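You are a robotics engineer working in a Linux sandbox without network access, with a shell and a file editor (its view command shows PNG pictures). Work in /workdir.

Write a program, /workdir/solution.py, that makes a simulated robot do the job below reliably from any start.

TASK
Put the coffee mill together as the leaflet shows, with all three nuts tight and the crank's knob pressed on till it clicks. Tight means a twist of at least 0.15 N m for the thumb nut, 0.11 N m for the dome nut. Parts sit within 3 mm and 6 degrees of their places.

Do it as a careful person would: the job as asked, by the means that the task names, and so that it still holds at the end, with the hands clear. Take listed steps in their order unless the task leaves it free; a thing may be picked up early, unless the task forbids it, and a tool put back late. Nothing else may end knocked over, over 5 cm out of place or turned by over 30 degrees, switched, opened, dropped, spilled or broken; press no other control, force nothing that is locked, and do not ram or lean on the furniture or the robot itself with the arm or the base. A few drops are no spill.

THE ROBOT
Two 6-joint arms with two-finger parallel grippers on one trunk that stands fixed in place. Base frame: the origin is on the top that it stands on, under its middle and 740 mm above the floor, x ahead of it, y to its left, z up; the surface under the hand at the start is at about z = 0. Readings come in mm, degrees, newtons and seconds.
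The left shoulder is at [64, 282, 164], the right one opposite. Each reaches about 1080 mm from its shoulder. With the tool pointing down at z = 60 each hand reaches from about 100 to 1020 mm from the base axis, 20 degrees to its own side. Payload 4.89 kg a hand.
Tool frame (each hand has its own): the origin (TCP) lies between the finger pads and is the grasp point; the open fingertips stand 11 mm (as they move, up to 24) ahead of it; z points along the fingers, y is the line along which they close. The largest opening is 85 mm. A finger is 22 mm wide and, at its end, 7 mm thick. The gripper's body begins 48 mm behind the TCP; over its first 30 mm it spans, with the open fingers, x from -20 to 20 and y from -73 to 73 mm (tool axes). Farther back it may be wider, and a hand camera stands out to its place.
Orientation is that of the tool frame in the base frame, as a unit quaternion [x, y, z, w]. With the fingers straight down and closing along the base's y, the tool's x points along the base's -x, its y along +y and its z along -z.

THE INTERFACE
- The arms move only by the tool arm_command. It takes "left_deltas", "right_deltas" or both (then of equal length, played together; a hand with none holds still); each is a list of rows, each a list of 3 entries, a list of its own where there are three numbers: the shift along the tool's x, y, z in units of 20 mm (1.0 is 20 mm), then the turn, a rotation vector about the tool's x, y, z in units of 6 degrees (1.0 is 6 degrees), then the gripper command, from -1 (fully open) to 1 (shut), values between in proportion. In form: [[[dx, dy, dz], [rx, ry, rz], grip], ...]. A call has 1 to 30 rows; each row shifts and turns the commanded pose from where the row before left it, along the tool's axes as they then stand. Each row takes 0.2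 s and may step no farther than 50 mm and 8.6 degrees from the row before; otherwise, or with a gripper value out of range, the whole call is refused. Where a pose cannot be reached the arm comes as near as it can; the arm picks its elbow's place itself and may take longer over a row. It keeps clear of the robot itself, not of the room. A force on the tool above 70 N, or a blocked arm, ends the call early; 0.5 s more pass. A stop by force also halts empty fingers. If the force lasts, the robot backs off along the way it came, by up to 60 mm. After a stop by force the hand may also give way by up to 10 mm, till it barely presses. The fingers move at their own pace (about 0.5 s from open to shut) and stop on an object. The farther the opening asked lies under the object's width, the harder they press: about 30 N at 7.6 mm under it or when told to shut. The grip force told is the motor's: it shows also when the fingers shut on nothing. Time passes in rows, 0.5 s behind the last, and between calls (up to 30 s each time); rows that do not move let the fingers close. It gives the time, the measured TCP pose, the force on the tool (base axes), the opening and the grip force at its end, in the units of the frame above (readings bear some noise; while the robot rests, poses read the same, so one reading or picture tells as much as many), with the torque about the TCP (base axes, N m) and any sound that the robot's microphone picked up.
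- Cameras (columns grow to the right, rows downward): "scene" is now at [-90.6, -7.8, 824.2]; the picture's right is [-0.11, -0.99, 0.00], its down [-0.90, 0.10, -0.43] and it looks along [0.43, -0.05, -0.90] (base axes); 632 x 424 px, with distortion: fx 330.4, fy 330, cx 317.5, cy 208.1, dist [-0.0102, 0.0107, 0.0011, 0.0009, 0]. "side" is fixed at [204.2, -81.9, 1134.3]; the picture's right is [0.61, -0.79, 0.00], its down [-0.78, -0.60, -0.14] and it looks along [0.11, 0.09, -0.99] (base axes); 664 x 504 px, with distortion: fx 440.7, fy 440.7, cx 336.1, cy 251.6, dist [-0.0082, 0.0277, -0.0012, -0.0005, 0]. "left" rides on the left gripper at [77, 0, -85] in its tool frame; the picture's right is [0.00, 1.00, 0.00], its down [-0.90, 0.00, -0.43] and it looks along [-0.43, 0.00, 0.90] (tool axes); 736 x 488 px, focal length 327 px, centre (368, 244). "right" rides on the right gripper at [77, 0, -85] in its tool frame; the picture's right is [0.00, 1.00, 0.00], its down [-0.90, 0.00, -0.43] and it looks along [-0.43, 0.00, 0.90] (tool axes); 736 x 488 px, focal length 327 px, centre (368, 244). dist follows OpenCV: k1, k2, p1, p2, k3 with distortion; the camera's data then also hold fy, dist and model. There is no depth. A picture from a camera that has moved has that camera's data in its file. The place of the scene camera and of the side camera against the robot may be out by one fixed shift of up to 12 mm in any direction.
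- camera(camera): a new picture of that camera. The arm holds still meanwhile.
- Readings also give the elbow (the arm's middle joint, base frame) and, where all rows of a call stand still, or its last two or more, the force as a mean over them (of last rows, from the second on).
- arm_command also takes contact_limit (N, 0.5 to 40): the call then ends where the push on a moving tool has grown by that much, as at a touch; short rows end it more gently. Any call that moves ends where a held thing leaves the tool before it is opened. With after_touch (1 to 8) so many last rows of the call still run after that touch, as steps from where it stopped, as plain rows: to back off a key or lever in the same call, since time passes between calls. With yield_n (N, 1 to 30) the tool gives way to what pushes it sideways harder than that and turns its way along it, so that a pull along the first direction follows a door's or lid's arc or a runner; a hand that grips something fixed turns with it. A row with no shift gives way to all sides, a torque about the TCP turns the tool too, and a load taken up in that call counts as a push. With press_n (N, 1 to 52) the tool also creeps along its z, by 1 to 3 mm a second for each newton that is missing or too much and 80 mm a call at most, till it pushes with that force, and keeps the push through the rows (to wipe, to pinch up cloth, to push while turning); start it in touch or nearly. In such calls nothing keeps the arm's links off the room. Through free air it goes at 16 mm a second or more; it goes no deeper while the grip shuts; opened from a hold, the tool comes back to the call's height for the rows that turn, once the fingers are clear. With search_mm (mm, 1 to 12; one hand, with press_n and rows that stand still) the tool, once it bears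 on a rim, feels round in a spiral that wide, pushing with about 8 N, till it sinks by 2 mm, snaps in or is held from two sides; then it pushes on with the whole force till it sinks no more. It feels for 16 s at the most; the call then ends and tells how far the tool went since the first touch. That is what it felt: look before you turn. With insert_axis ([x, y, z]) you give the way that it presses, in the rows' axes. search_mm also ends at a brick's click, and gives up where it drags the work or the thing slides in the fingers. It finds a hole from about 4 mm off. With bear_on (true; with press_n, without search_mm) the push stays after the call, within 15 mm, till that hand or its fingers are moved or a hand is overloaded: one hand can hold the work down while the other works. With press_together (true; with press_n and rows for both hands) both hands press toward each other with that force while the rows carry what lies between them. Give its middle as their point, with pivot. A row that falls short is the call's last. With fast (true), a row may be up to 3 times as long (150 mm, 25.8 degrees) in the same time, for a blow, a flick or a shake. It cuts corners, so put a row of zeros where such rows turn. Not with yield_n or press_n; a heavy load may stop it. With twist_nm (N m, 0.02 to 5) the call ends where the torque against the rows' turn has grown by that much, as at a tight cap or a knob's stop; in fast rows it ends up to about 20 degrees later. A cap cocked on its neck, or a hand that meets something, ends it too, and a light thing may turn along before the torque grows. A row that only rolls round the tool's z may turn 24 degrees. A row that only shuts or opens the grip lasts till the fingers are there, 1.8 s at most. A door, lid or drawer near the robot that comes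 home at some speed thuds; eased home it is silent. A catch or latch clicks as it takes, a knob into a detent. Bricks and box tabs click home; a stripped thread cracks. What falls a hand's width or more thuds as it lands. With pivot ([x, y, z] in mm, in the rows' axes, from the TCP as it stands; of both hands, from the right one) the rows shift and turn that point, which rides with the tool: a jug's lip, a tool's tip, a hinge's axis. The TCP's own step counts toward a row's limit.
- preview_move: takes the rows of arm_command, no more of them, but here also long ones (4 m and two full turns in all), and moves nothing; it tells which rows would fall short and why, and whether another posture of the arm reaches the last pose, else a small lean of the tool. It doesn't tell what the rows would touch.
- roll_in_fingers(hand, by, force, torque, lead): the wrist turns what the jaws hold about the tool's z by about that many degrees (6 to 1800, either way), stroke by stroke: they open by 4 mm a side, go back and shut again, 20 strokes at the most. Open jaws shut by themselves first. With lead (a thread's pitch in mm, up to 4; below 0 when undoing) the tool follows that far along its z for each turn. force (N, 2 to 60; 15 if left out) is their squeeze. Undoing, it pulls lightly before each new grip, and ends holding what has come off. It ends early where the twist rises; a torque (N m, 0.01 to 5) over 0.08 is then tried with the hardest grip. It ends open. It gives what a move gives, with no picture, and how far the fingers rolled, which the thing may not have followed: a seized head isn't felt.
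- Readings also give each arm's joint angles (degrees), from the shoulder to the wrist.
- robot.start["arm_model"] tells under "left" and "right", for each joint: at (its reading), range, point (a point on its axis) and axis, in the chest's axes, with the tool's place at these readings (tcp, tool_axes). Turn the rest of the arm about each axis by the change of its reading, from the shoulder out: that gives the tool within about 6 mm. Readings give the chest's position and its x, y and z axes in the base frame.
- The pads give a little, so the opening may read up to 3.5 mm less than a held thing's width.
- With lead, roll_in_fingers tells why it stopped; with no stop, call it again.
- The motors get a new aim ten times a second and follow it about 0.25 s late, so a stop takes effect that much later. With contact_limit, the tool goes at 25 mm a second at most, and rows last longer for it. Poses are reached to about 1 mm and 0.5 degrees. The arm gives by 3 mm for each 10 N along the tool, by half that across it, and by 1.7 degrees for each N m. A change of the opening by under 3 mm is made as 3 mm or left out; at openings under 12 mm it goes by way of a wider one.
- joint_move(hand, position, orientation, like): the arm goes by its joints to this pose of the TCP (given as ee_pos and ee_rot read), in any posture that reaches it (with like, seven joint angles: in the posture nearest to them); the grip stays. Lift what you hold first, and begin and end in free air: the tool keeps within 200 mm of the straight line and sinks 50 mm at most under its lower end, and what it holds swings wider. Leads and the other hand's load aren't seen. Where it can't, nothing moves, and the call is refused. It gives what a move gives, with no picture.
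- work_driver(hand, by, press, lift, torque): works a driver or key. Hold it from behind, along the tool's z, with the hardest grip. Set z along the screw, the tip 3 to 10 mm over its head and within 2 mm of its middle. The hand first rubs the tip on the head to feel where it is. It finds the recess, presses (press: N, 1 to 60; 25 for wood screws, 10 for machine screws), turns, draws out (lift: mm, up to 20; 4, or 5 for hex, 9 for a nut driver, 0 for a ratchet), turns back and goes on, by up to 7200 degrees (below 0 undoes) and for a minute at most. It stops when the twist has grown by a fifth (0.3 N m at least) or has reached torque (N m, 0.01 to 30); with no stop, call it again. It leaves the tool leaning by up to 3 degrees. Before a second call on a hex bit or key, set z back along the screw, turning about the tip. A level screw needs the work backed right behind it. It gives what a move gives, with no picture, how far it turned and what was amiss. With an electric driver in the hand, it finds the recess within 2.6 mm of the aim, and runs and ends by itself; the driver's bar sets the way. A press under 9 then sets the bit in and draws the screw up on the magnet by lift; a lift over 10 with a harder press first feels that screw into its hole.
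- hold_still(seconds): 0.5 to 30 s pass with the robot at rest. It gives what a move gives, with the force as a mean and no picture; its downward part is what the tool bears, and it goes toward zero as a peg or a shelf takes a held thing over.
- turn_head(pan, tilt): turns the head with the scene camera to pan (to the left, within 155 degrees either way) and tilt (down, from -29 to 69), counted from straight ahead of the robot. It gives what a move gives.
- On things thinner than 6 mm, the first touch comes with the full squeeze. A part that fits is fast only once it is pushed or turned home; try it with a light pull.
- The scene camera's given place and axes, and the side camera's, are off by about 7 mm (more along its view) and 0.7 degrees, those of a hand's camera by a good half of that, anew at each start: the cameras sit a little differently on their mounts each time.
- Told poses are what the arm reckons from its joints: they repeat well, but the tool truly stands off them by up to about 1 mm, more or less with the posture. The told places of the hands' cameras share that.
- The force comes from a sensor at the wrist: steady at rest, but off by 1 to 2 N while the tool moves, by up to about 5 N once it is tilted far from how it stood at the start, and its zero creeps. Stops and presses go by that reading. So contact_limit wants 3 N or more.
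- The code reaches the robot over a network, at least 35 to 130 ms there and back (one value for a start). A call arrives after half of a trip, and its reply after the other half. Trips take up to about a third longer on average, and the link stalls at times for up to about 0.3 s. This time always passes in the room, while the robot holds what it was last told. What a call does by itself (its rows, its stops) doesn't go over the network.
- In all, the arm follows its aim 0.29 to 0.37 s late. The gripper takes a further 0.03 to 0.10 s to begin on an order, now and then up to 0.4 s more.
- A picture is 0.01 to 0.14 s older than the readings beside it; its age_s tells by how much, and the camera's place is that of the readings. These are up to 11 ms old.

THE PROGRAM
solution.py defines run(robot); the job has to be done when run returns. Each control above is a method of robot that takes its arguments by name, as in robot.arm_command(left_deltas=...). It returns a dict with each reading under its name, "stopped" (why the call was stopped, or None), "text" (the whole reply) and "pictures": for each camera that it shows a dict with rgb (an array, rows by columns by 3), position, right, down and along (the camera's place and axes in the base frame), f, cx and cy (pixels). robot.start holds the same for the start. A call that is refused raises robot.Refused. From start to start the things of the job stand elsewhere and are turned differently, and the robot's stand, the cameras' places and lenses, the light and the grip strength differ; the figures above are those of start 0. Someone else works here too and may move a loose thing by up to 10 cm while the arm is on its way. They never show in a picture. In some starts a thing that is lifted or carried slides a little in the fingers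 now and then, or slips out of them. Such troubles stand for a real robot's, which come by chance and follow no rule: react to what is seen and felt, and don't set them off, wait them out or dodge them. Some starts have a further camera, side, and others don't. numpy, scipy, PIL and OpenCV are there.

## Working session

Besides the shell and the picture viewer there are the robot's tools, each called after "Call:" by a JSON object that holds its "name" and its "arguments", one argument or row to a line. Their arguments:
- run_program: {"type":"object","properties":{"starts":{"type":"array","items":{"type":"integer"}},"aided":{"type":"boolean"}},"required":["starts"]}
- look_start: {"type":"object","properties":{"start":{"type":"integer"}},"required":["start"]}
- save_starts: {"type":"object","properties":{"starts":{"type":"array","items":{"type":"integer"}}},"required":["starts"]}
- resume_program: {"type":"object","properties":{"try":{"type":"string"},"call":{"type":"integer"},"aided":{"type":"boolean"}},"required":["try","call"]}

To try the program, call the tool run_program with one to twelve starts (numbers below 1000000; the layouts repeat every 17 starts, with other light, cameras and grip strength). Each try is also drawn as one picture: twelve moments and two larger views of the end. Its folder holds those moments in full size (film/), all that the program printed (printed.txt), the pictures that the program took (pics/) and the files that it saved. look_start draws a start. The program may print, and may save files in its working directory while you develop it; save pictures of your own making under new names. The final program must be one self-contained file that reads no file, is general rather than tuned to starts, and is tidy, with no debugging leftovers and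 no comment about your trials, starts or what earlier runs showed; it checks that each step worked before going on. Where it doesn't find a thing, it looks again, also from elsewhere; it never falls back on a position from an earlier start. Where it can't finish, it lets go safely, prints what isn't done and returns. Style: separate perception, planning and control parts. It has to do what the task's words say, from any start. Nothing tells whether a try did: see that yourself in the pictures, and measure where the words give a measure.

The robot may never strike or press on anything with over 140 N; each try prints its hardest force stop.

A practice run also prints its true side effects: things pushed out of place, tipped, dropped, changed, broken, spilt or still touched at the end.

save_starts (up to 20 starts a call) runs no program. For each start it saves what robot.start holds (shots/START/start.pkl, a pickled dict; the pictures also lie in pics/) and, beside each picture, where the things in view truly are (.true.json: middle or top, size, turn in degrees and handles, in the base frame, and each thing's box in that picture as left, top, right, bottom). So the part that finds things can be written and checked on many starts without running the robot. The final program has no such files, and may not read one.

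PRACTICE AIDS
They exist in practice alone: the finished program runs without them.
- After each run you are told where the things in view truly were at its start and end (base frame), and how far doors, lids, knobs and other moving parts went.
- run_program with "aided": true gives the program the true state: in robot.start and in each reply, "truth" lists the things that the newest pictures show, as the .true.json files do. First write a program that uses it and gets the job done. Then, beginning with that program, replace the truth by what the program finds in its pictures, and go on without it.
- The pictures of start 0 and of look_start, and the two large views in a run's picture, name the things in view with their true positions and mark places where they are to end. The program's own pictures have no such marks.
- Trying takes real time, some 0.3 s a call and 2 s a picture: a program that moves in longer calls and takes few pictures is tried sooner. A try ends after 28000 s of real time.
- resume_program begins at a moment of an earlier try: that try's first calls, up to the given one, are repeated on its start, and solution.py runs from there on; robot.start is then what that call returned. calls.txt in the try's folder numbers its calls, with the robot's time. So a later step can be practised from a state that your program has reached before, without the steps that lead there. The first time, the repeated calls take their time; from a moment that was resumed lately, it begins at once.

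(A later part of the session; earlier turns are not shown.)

```bash
cd /workdir && wc -l src/*.py && cat build.sh && ls runs | tail -20
```

```text
   103 src/00_head.py
   192 src/10_solids.py
    49 src/15_gripper.py
   195 src/20_parts.py
   262 src/30_vision.py
   167 src/35_search.py
   332 src/40_planning.py
   102 src/50_arm.py
   268 src/60_hands.py
   130 src/65_scout.py
   500 src/70_job.py
  2300 total
#!/bin/bash
# usage: build.sh [dev files...]
cd /workdir; cat src/[0-9]*.py "$@" > solution.py; python3 -c "import ast;ast.parse(open('solution.py').read())" && wc -l solution.py
014_start17
014_start18
014_start19
014_start20
014_start21
014_start22
014_start23
014_start24
014_start25
014_start26
014_start27
014_start28
015_start29
015_start30
015_start31
015_start38
016_start100
016_start101
016_start102
016_start103
```

```bash
cd /workdir && cat src/00_head.py src/10_solids.py src/15_gripper.py
```

```text
"""Assembles the coffee mill, step by step as its leaflet shows.

The file has four parts: geometry (poses and solid models), perception (finding
and measuring things in pictures), planning (reach, clearance, choice of grasps)
and control (arm commands and the assembly steps).  Lengths are in mm, angles in
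degrees, forces in N; poses are 4 x 4 matrices in the robot's base frame.
"""
import contextlib
import copy
import functools
import itertools
import typing

import cv2
import numpy as np
from scipy import ndimage
from scipy.optimize import least_squares
from scipy.spatial.transform import Rotation

HANDS = ("left", "right")


class StepFailed(Exception):
    """A step did not work out; the message says what was seen or felt."""


# =============================================================================
# Geometry
# =============================================================================

def shift(x=0.0, y=0.0, z=0.0):
    pose = np.eye(4)
    pose[:3, 3] = x, y, z
    return pose


def turn(axis, degrees):
    c, s = np.cos(np.radians(degrees)), np.sin(np.radians(degrees))
    i, j = {"x": (1, 2), "y": (2, 0), "z": (0, 1)}[axis]
    pose = np.eye(4)
    pose[i, i], pose[i, j], pose[j, i], pose[j, j] = c, -s, s, c
    return pose


def twist(values):
    """Pose from a shift (3 values) and a rotation vector in degrees (3 values)."""
    pose = shift(*values[:3])
    pose[:3, :3] = cv2.Rodrigues(np.radians(np.asarray(values[3:], float)))[0]
    return pose


def untwist(pose):
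    return np.r_[pose[:3, 3], Rotation.from_matrix(pose[:3, :3]).as_rotvec(degrees=True)]


def inverse(pose):
    back = np.eye(4)
    back[:3, :3] = pose[:3, :3].T
    back[:3, 3] = -pose[:3, :3].T @ pose[:3, 3]
    return back


def apply(pose, points):
    return np.asarray(points, float) @ pose[:3, :3].T + pose[:3, 3]


def flat_pose(x, y, yaw=0.0, z=0.0):
    return shift(x, y, z) @ turn("z", yaw)


def yaw_of(pose):
    return np.degrees(np.arctan2(pose[1, 0], pose[0, 0]))


def wrap(degrees, period=360.0):
    return (degrees + period / 2) % period - period / 2


def unit(vector):
    return vector / np.maximum(np.linalg.norm(vector, axis=-1, keepdims=True), 1e-9)


def tool_pose(point, yaw=0.0, lean=0.0):
    """Fingers down at `point`; the camera faces along `yaw`, and `lean` tips the fingers that way."""
    return shift(*point) @ turn("z", yaw) @ turn("y", 180.0 - lean)


def tool_yaw(pose):
    return np.degrees(np.arctan2(-pose[0, 1], pose[1, 1]))


def raised(pose, height):
    return shift(z=height) @ pose


def between(start, end, step=40.0, swing=8.0):
    """Poses along the straight way from `start` (left out) to `end`."""
    travel = end[:3, 3] - start[:3, 3]
    spin = untwist(inverse(start) @ end)[3:]
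    count = int(max(1, np.ceil(np.linalg.norm(travel) / step), np.ceil(np.linalg.norm(spin) / swing)))
    return [shift(*(travel * k / count)) @ start @ twist(np.r_[0, 0, 0, spin * k / count])
            for k in range(1, count + 1)]


class Block:
    """A box between two corners."""

    def __init__(self, low, high):
        self.low, self.high = np.array(low, float), np.array(high, float)

    def distance(self, points):
        gaps = np.maximum(self.low - points, points - self.high)
        return np.linalg.norm(np.maximum(gaps, 0), axis=-1) + np.minimum(gaps.max(axis=-1), 0)

    def crossing(self, points, eye):
        """How far from each point its line of sight to `eye` enters the box and leaves it."""
        with np.errstate(divide="ignore", invalid="ignore"):
            bounds = np.array([self.low - points, self.high - points]) / unit(eye - points)
        leave = np.minimum(bounds.max(axis=0).min(axis=1), np.linalg.norm(eye - points, axis=1))
        return np.maximum(bounds.min(axis=0).max(axis=1), 0), leave

    def hides(self, points, eye):
        enter, leave = self.crossing(points, eye)
        return leave > enter

    def skin(self, step):
        """Points all over the faces."""
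        axes = [np.linspace(a, b, 2 + int((b - a) / step)) for a, b in zip(self.low, self.high)]
        points = np.stack(np.meshgrid(*axes), -1).reshape(-1, 3)
        return points[self.distance(points) > -1e-6]

    def creases(self, spacing):
        for axis in range(3):
            length = self.high[axis] - self.low[axis]
            count = max(1, int(length / spacing))
            others = [k for k in range(3) if k != axis]
            for corner in itertools.product(*[(self.low[k], self.high[k]) for k in others]):
                points = np.empty((count, 3))
                points[:, others] = corner
                points[:, axis] = self.low[axis] + (np.arange(count) + 0.5) * length / count
                yield points, np.tile(np.eye(3)[axis], (count, 1))

    def flanks(self, eye, spacing):
        return []


class Turned:
    """A body of revolution about its own z axis, from (height, radius) pairs, bottom first."""

    def __init__(self, profile, x=0.0, y=0.0, pose=None, smooth=()):
        self.z, self.r = np.array(profile, float).T
        self.pose = shift(x, y) if pose is None else pose
        self.back = inverse(self.pose)
        self.smooth = smooth
        self.slope = np.arctan2(-np.diff(self.r), np.diff(self.z))
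        corners = apply(self.pose, list(itertools.product(*[(-self.r.max(), self.r.max())] * 2, self.z[[0, -1]])))
        self.low, self.high = corners.min(axis=0), corners.max(axis=0)

    def distance(self, points):
        local = apply(self.back, points)
        z, r = local[..., 2], np.hypot(local[..., 0], local[..., 1])
        nearest = np.full(z.shape, np.inf)
        heights, radii = np.r_[self.z[0], self.z, self.z[-1]], np.r_[0, self.r, 0]
        for z0, r0, dz, dr in zip(heights, radii, np.diff(heights), np.diff(radii)):
            along = np.clip(((z - z0) * dz + (r - r0) * dr) / max(dz * dz + dr * dr, 1e-9), 0, 1)
            nearest = np.minimum(nearest, np.hypot(z - z0 - along * dz, r - r0 - along * dr))
        return np.where(r < np.interp(z, self.z, self.r, left=-1, right=-1), -nearest, nearest)

    def placed(self, z, r, angle, rise, spread, spin):
        c, s = np.cos(angle), np.sin(angle)
        points = np.stack(np.broadcast_arrays(r * c, r * s, z), -1)
        tangents = np.stack(np.broadcast_arrays(spread * c - spin * s, spread * s + spin * c, rise + 0 * z), -1)
        return apply(self.pose, points), unit(tangents) @ self.pose[:3, :3].T

    def creases(self, spacing):
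        for k, (z, r) in enumerate(zip(self.z, self.r)):
            if k not in self.smooth and r > 0:
                angles = np.linspace(0, 2 * np.pi, max(10, int(2 * np.pi * r / spacing)), endpoint=False)
                yield self.placed(z, r, angles, 0.0, 0.0, 1.0)

    def flanks(self, eye, spacing):
        """The outline that the curved faces have as seen from `eye`."""
        eye = apply(self.back, eye)
        reach, bearing = max(np.hypot(eye[0], eye[1]), 1e-6), np.arctan2(eye[1], eye[0])

        def grazing(z, r, slope):
            return (r - (eye[2] - z) * np.tan(slope)) / reach

        for k, slope in enumerate(self.slope):
            dz, dr = self.z[k + 1] - self.z[k], self.r[k + 1] - self.r[k]
            cosine = grazing(self.z[k], self.r[k], slope) if dz > 0.01 else 2.0
            if abs(cosine) < 1:
                count = max(1, int(np.hypot(dz, dr) / spacing))
                share = (np.arange(count) + 0.5) / count
                for angle in (bearing - np.arccos(cosine), bearing + np.arccos(cosine)):
                    yield self.placed(self.z[k] + share * dz, self.r[k] + share * dr, angle, dz, dr, 0.0)
        for k in self.smooth:
            angles = np.linspace(0, 2 * np.pi, max(10, int(2 * np.pi * self.r[k] / spacing)), endpoint=False)
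            below, above = (np.cos(angles - bearing) > grazing(self.z[k], self.r[k], s) for s in self.slope[k - 1:k + 1])
            yield self.placed(self.z[k], self.r[k], angles[below != above], 0.0, 0.0, 1.0)


class Solid:
    """Bodies, less cuts, plus inserts; gives distances to it and the edges that a camera sees of it."""

    def __init__(self, bodies, cuts=(), inserts=(), spacing=2.5):
        self.bodies, self.cuts, self.inserts, self.spacing = list(bodies), list(cuts), list(inserts), spacing
        self.low = np.min([b.low for b in self.bodies + self.inserts], axis=0)
        self.high = np.max([b.high for b in self.bodies + self.inserts], axis=0)
        self.box = Block(self.low, self.high)
        self.middle, self.radius = (self.low + self.high) / 2, np.linalg.norm(self.high - self.low) / 2
        self.creases = self.on_surface(
            [c for b in self.bodies + self.cuts + self.inserts for c in b.creases(spacing)])

    def distance(self, points):
        result = np.min([b.distance(points) for b in self.bodies], axis=0)
        for cut in self.cuts:
            result = np.maximum(result, -cut.distance(points))
        for insert in self.inserts:
            result = np.minimum(result, insert.distance(points))
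        return result

    def on_surface(self, samples):
        points, tangents = (np.vstack([s[k] for s in samples] + [np.zeros((0, 3))]) for k in (0, 1))
        keep = np.abs(self.distance(points)) < 0.02
        return points[keep], tangents[keep]

    def voxels(self):
        """Cell size and, for each cell of the bounding box, whether it lies in the material."""
        cell = max(0.4, self.radius / 130)
        axes = [np.arange(a + cell / 2, b, cell, dtype=np.float32) for a, b in zip(self.low, self.high)]
        filled = [self.distance(np.stack(np.meshgrid([x], *axes[1:], indexing="ij"), -1))[0] < -0.9 * cell
                  for x in axes[0]]
        return cell, np.pad(filled, 1)

    def skin(self):
        """Points all over the surface, a little over a millimetre apart."""
        cell, filled = self.voxels
        outer = ndimage.binary_dilation(filled)
        points = self.low + cell * (np.argwhere(outer & ~filled) - 0.5)
        return points[np.unique(np.round(points / 1.1), axis=0, return_index=True)[1]]

    def hides(self, points, eye):
        """Which of the points lie behind this solid, as seen from `eye`."""
        rays = unit(eye - points)
        enter, leave = self.box.crossing(points, eye)
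        hidden = leave > enter
        if hidden.any():
            cell, filled = self.voxels
            way = enter[hidden, None] + (leave - enter)[hidden, None] * np.linspace(0, 1, 60) ** 1.5
            index = ((points[hidden, None] + way[..., None] * rays[hidden, None] - self.low) / cell + 1).astype(int)
            hidden[hidden] = filled[tuple(np.clip(index, 0, np.array(filled.shape) - 1).T)].any(axis=0)
        return hidden

    def edges(self, eye):
        """Points on the edges that are seen from `eye`, and the edges' directions there."""
        flanks = self.on_surface([f for b in self.bodies + self.inserts for f in b.flanks(eye, self.spacing)])
        points, tangents = (np.vstack(pair) for pair in zip(self.creases, flanks))
        seen = ~self.hides(points, eye)
        return points[seen], tangents[seen]


def beads(capsules, count=5):
    """Points along capsules (rows of two ends and a radius), and their radii."""
    return np.linspace(capsules[:, :3], capsules[:, 3:6], count).reshape(-1, 3), np.tile(capsules[:, 6], count)


class Limbs:
    """Capsules that stand between a camera and the table."""

    def __init__(self, capsules):
        self.centres, self.radii = beads(capsules, 12)

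    def hides(self, points, eye):
        offsets = self.centres - eye
        along = unit(points - eye) @ offsets.T
        return ((along > 0) & ((offsets ** 2).sum(axis=1) - along ** 2 < (self.radii + 10) ** 2)).any(axis=-1)


class Chart:
    """A grid of cells over a rectangle of the table."""

    def __init__(self, cell, low, high):
        self.cell, self.corner = cell, np.array(low, float)
        self.shape = tuple(((high - self.corner) / cell).astype(int))

    def cells(self, points):
        index = ((points[..., :2] - self.corner) / self.cell + 0.5).astype(int)
        return np.clip(index[..., 0], 0, self.shape[0] - 1), np.clip(index[..., 1], 0, self.shape[1] - 1)

    def places(self):
        return self.corner + self.cell * np.moveaxis(np.indices(self.shape, np.float32), 0, -1)

class Gripper:
    """Shape of a hand in its tool frame, for an opening `gap`."""
    OPEN = 85.2
    CAMERA = np.array([[0.0, -0.9026, -0.4305, 77.0], [1.0, 0.0, 0.0, 0.0],
                       [0.0, -0.4305, 0.9026, -85.0], [0.0, 0.0, 0.0, 1.0]])

    @staticmethod
    def tip(gap):
        """How far the fingertips stand ahead of the TCP."""
        return 11.0 + 0.95 * (np.sqrt(57.15 ** 2 - (gap / 2 - 5.0) ** 2) - 43.04)

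    @classmethod
    def fingers(cls, gap):
        """Boxes round the two pads, then round their links and the palm."""
        tip, face = cls.tip(gap), gap / 2
        spans = [(11, face, face + 7.5, tip - 37.5, tip), (8, face + 7, face + 12, tip - 20, tip - 6),
                 (8, face + 7, face + 17, tip - 40, tip - 20), (14, face + 3, face + 31, tip - 55, tip - 38),
                 (20, max(face, 10), max(face + 31, 46), tip - 68, tip - 48),
                 (20, 10, max(face + 31, 64), -95, tip - 66)]
        return [Block((-x, min(s * a, s * b), z0), (x, max(s * a, s * b), z1))
                for x, a, b, z0, z1 in spans for s in (-1, 1)] + [Block((-20, -32, -80), (20, 32, -48))]

    @classmethod
    @functools.cache
    def skin(cls, gap):
        """Points all over the hand, with its housing and camera."""
        housing = [Block((-38, -22, -140), (38, 22, -76)), Block((-26, -36, -140), (26, 36, -76)),
                   Block((-56, -18, -124), (-33, 18, -80)), Block((58, -18, -120), (100, 18, -77))]
        fingers = cls.fingers(gap)
        return np.vstack([b.skin(4) for b in fingers[:4]] + [b.skin(8) for b in fingers[4:]]
                         + [b.skin(12) for b in housing]).astype(np.float32)


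class Pads:
    """The crisp edges of the finger pads, from which a hand camera learns how it sits on its mount."""
    LINES = np.array([[(-11, 0.11, -36), (-11, 0.10, -7)], [(-6, -0.22, 0), (6, -0.22, 0)],
                      [(9.84, 0.7, -1.16), (9.84, 5.5, -1.16)], [(11, 6.72, -36), (11, 6.72, -7)],
                      [(11, 1.62, -36), (11, 1.62, -7)], [(11, 1.8, -36.8), (11, 6.0, -36.8)]])

    def __init__(self, gap):
        runs = [np.linspace(a, b, max(4, int(np.linalg.norm(b - a)))) for a, b in self.LINES]
        points = np.vstack(runs) + [0, gap / 2, Gripper.tip(gap)]
        tangents = np.vstack([unit(np.gradient(run, axis=0)) for run in runs])
        self.samples = np.vstack([points, points * [1, -1, 1]]), np.vstack([tangents, tangents * [1, -1, 1]])

    def edges(self, eye):
        return self.samples
```

```bash
cd /workdir && cat src/20_parts.py
```

```text
# =============================================================================
# The mill's parts
# =============================================================================

class Pinch:
    """A place where the pads can take a part.

    They close across `width` there and touch along a band that rises by `height` from `point`.
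    `spin` turns the closing line about the part's axis, `slant` tips it.
    """

    def __init__(self, point, width, height, spin=0.0, slant=0.0, slack=18.0, cost=0.0):
        self.frame = tool_pose(point, spin) @ turn("x", slant)
        self.width, self.height, self.opening, self.cost = width, height, min(width + slack, 85.0), cost

    def turned(self):
        """The same pinch with the hand the other way round."""
        other = copy.copy(self)
        other.frame = self.frame @ turn("z", 180)
        return other


class Grasp:
    """A pinch taken with the tool leaning; the fingertips' middle lies `aside` and `ahead` of the band's foot."""

    def __init__(self, pinch, lean=0.0, aside=0.0, ahead=0.0):
        self.width, self.opening, self.lean = pinch.width, pinch.opening, lean
        self.tool = pinch.frame @ turn("y", -lean) @ shift(aside, 0, ahead - Gripper.tip(pinch.width))
        band = apply(inverse(self.tool) @ pinch.frame, np.linspace([0, 0, 0], [0, 0, -pinch.height], 30))
        held = (np.abs(band[:, 0]) < 9) & (band[:, 2] < Gripper.tip(pinch.width) + 0.01)
        self.touch = pinch.height * held.mean()
        self.middle = band[held].mean(axis=0) if held.any() else None
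        self.cost = pinch.cost + abs(lean) / 30 + abs(aside) / 20 + 8 / (self.touch + 0.01) + abs(ahead) / 50
        self.corners = apply(self.tool, [(x, 0, Gripper.tip(pinch.width)) for x in (-11, 11)])

    def suits(self, pose):
        """Whether the tool points down, and the fingertips keep off the table, with the part in this pose."""
        return pose[2, :3] @ self.tool[:3, 2] < -0.5 and apply(pose, self.corners)[:, 2].min() > 1.0


class Kind:
    """A sort of part: its shape, how it can lie on the table and where it can be taken.

    `period` is the turn about its axis after which it looks the same, 0 if it is round.
    `rests` are its poses on the table other than upright, as (height of its origin, tilt about the axis `tips`).
    `tint` is its colour against the table's: logarithms of the ratios of lightness, redness and blueness.
    A `shiny` part takes on the colours round it; a `wobbly` one is more likely to lie on its side than to stand.
    """

    def __init__(self, name, tint, solid, period, pinches, rests=(), tips="y", shiny=False, wobbly=False):
        self.name, self.tint, self.solid, self.period, self.pinches = name, tint, solid, period, pinches
        self.rests = [np.eye(4)] + [shift(z=height) @ turn(tips, tilt) for height, tilt in rests]
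        self.shiny, self.usual_rest = shiny, self.rests[wobbly]
        self.spins = [turn("z", angle) for angle in np.arange(0, 360, period or 15)]

    def shows_turn(self, pose):
        """Whether it looks different when it is turned on the table as it lies in this pose."""
        return bool(self.period) or abs(pose[2, 2]) < 0.95

    def spins_in(self, pose):
        """The turns about its axis that leave it as it lies, with the pinches level."""
        return self.spins if abs(pose[2, 2]) > 0.95 else self.spins[::12]

    def rests_toward(self, pose):
        """The rests between upright and the one it has in `pose`, upright first."""
        up = slice(0 if self.period else 2, 3)
        steps = int(np.argmin([np.linalg.norm(rest[2, up] - pose[2, up]) for rest in self.rests]))
        return self.rests[:steps + 1] + self.rests[:1] * (steps == 0)

    def leaves_room(self, grasp):
        """Whether the open hand touches the part nowhere."""
        palm = Gripper.fingers(grasp.opening)[-1]
        return (self.solid.distance(apply(grasp.tool, Gripper.skin(round(grasp.opening)))).min() >= 0
                and palm.distance(apply(inverse(grasp.tool), self.solid.skin[::3])).min() > 3)

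    def lying(self, rest):
        """The pose `rest`, shifted so that the part's middle is over the origin."""
        return shift(*-apply(rest, self.solid.middle)[:2]) @ rest

    def grasps(self):
        """All grasps that hold it well enough to move it about, best first."""
        pinches = self.pinches + [pinch.turned() for pinch in self.pinches if self.period]
        leans = [12, 24, 34, 45, 56] + [70, 90, 110, 128, 135, 156] * (len(self.rests) > 1)
        grasps = set()
        for pinch, lean in itertools.product(pinches, [0, 180, *leans, *np.negative(leans)]):
            choice = [Grasp(pinch, lean, aside, ahead) for aside in ((0, -5, 5, -8, 8) if lean else (0,))
                      for ahead in ((13, 9, 6.5, 4, 2.5, 0, -2, -4, -6) if lean else (0,))]
            choice = sorted((grasp for grasp in choice if grasp.touch > 3), key=lambda grasp: grasp.cost)
            clear = functools.cache(self.leaves_room)
            for rests in itertools.combinations_with_replacement(self.rests, 2):
                fitting = (g for g in choice if all(any(g.suits(r @ s) for s in self.spins[::12]) for r in rests))
                grasps.update(itertools.islice(filter(clear, fitting), 2))
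        return sorted(grasps, key=lambda grasp: (grasp.cost, *grasp.tool.ravel()))


def bored(profile, bore, spacing=1.0, smooth=()):
    """A turned part with a straight bore right through it."""
    return Solid([Turned(profile, smooth=smooth)], [Turned([(0, bore), (profile[-1][0], bore)])], spacing=spacing)


CASE = Kind("case", (-0.5, 0.07, 0.12), Solid(
    [Block((-66, -66, 75.5), (66, 66, 86.5)), Block((-65.2, -65.2, 0), (65.2, 65.2, 15)),
     Block((-58, -58, 15), (58, 58, 75.5))]
    + [Turned([(86.5, 5.5), (130, 5.5), (130, 3), (147, 3), (148, 2)], x, smooth=(3,)) for x in (-55, 55)],
    [Turned([(40, 20), (79.5, 20), (79.5, 27.7), (86.5, 27.7)]), Block((-48, -58, 15), (48, 50, 56))],
    [Turned([(61, 12), (63, 12), (63, 2.9), (68, 2.9), (70, 1)])]),
    360, [Pinch((0, side * 41.3, 72.5), 49.3, 14, slack=16) for side in (-1, 1)])

DRAWER = Kind("drawer", (-0.45, 0.02, 0.0), Solid(
    [Block((-51.4, -45, 0), (51.4, -40, 44.5)), Block((-46.7, -40, 0), (46.7, 64.3, 39)),
     Turned([(0, 3.5), (10.8, 3.5), (10.8, 8.7), (20, 8.7)], pose=shift(0, -45, 23.5) @ turn("x", 90))],
    [Block((-42, -36.2, 4), (42, 55, 39))]),
    360, [Pinch((side * 44.35, y, 16), 4.7, 23, 90, slack=20) for y in (-12, 15, 36) for side in (-1, 1)])

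SHAFT = Kind("burr shaft", (-0.3, -0.04, 0.05), Solid(
    [Turned([(0, 17.1), (1, 17.1), (27.6, 8.1), (27.6, 6), (96, 6)]),
     Turned([(96, 3), (115, 3), (116.5, 2)], smooth=(1,))], spacing=1.5),
    0, [Pinch((0, 0, 72), 12, 24, slack=22), Pinch((0, 0, 36), 12, 24, slack=22)], [(17.1, 97.0)], shiny=True)

SQUARE = Solid([Block((-3.8, -3.8, 96), (3.8, 3.8, 106.5))], spacing=0.6)

RING = Kind("ring burr", (-0.55, -0.11, 0.19), Solid(
    [Turned([(0, 27.1), (19.5, 27.1)])], [Turned([(0, 12), (6, 12), (19.5, 22.1)])], spacing=1.5),
    0, [Pinch((0, 0, 3), 54.2, 16.5)], [(27.1, 90), (19.5, 180)])

HOPPER = Kind("hopper", (-0.7, 0.31, -0.11), Solid(
    [Turned([(0, 28.6), (8, 28.6), (22.6, 41.6), (39.5, 46.6)], smooth=(2,))],
    [Turned([(0, 26), (8, 26), (22.6, 39), (39.5, 44.1)], smooth=(2,))], spacing=2),
    0, [Pinch((0, side * 40.4, 25), 3.9, 15, slant=side * 16.5) for side in (1, -1)] + [Pinch((0, 0, 0), 57.2, 8)],
    [(24.8, 60), (34.8, 75), (39.5, 180)])

BRIDGE = Kind("bridge", (-0.7, -0.14, 0.23), Solid(
    [Block((-66.7, -11.8, 0), (66.7, 11.8, 9))],
    [Turned([(0, radius), (9, radius)], x) for x, radius in ((0, 6.5), (-55, 3.8), (55, 3.8))], spacing=1.5),
    180, [Pinch((x, 0, 1.5), 23.6, 7.5) for x in (0, 25, -25)])

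THUMB_NUT = Kind("thumb nut", (-0.1, 0.0, -0.33), bored([(0, 7), (3, 7), (3, 11.6), (14, 11.6)], 3.3),
                 0, [Pinch((0, 0, 3), 23.4, 11)], [(11.6, 90), (14, 180)])

BUSH = Kind("bush", (0.22, -0.13, 0.18), bored([(0, 12), (9, 12)], 6.4),
            0, [Pinch((0, 0, 1.5), 24, 7.5)], [(12, 90)])

WHEEL = Kind("setting wheel", (-0.6, 0.55, 0.15), bored([(0, 20.6), (8, 20.6)], 6.4, 1.5),
             0, [Pinch((0, 0, 1.5), 41, 6.5)], [(20.6, 90)])

CRANK = Kind("crank", (-0.64, -0.12, 0.21), Solid(
    [Turned([(0, 12), (12, 12)]), Block((0, -6.4, 1.2), (85, 6.4, 8.5)),
     Turned([(0, 10), (10, 10), (10, 4), (24.5, 4), (26, 2.5)], 85, smooth=(3,))],
    [Block((-4.15, -4.15, 0), (4.15, 4.15, 12))], spacing=1.2),
    360, [Pinch((x, 0, 1.5), 12.8, 7, slack=20) for x in (27, 42, 58)]
    + [Pinch((85, 0, 11.5), 8, 13, spin, cost=2) for spin in (0, 45, 90, 135)], [(12, 90), (12, -90)], "x")

DOME_NUT = Kind("dome nut", (-0.3, -0.03, 0.1), Solid(
    [Turned([(0, 12.6), (11, 12.6), (14.4, 11.4), (17.4, 8.7), (19.3, 4.7), (20, 0)], smooth=(1, 2, 3, 4))],
    [Turned([(0, 4.3), (1, 3.3), (10, 3.3)])], spacing=1),
    0, [Pinch((0, 0, 1.5), 25.5, 9.5)], [(12.6, 88), (15.2, 106), (19, 141), (20, 180)], shiny=True)

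KNOB = Kind("knob", (-0.15, 0.04, -0.09), Solid(
    [Turned([(0, 11.4), (17.2, 11.4), (22.8, 15.5), (31.6, 15.8), (38.2, 13), (42, 9.7)], smooth=(2, 3, 4))],
    [Turned([(0, 5.3), (18, 5.3)])], spacing=1.2),
    0, [Pinch((0, 0, 18), 31.6, 15)], [(11.2, 79.5), (42, 180)], wobbly=True)

KINDS = [CASE, DRAWER, HOPPER, RING, BRIDGE, CRANK, WHEEL, BUSH, THUMB_NUT, THUMB_NUT, SHAFT, KNOB, DOME_NUT]


class Thing:
    """One part and where it is: its pose is `local` in the frame of its `holder` (a hand, another part or none)."""

    def __init__(self, kind, pose):
        self.kind, self.holder, self.local, self.astray = kind, None, pose, False

    @property
    def pose(self):
        return self.local if self.holder is None else self.holder.pose @ self.local

    def hand_to(self, holder, pose=None):
        pose = self.pose if pose is None else pose
        self.holder, self.local = holder, pose if holder is None else inverse(holder.pose) @ pose

    def lose(self):
        """Notes that it is somewhere on the table round its last place, and has to be found again."""
        self.hand_to(None, raised(self.pose, -apply(self.pose, self.kind.solid.skin)[:, 2].min()))
        self.astray = True

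    @property
    def footing(self):
        """The level frame on the table under it."""
        return flat_pose(*self.pose[:2, 3], tool_yaw(self.pose))

    @property
    def upright(self):
        return self.pose[2, 2] > 0.95
```

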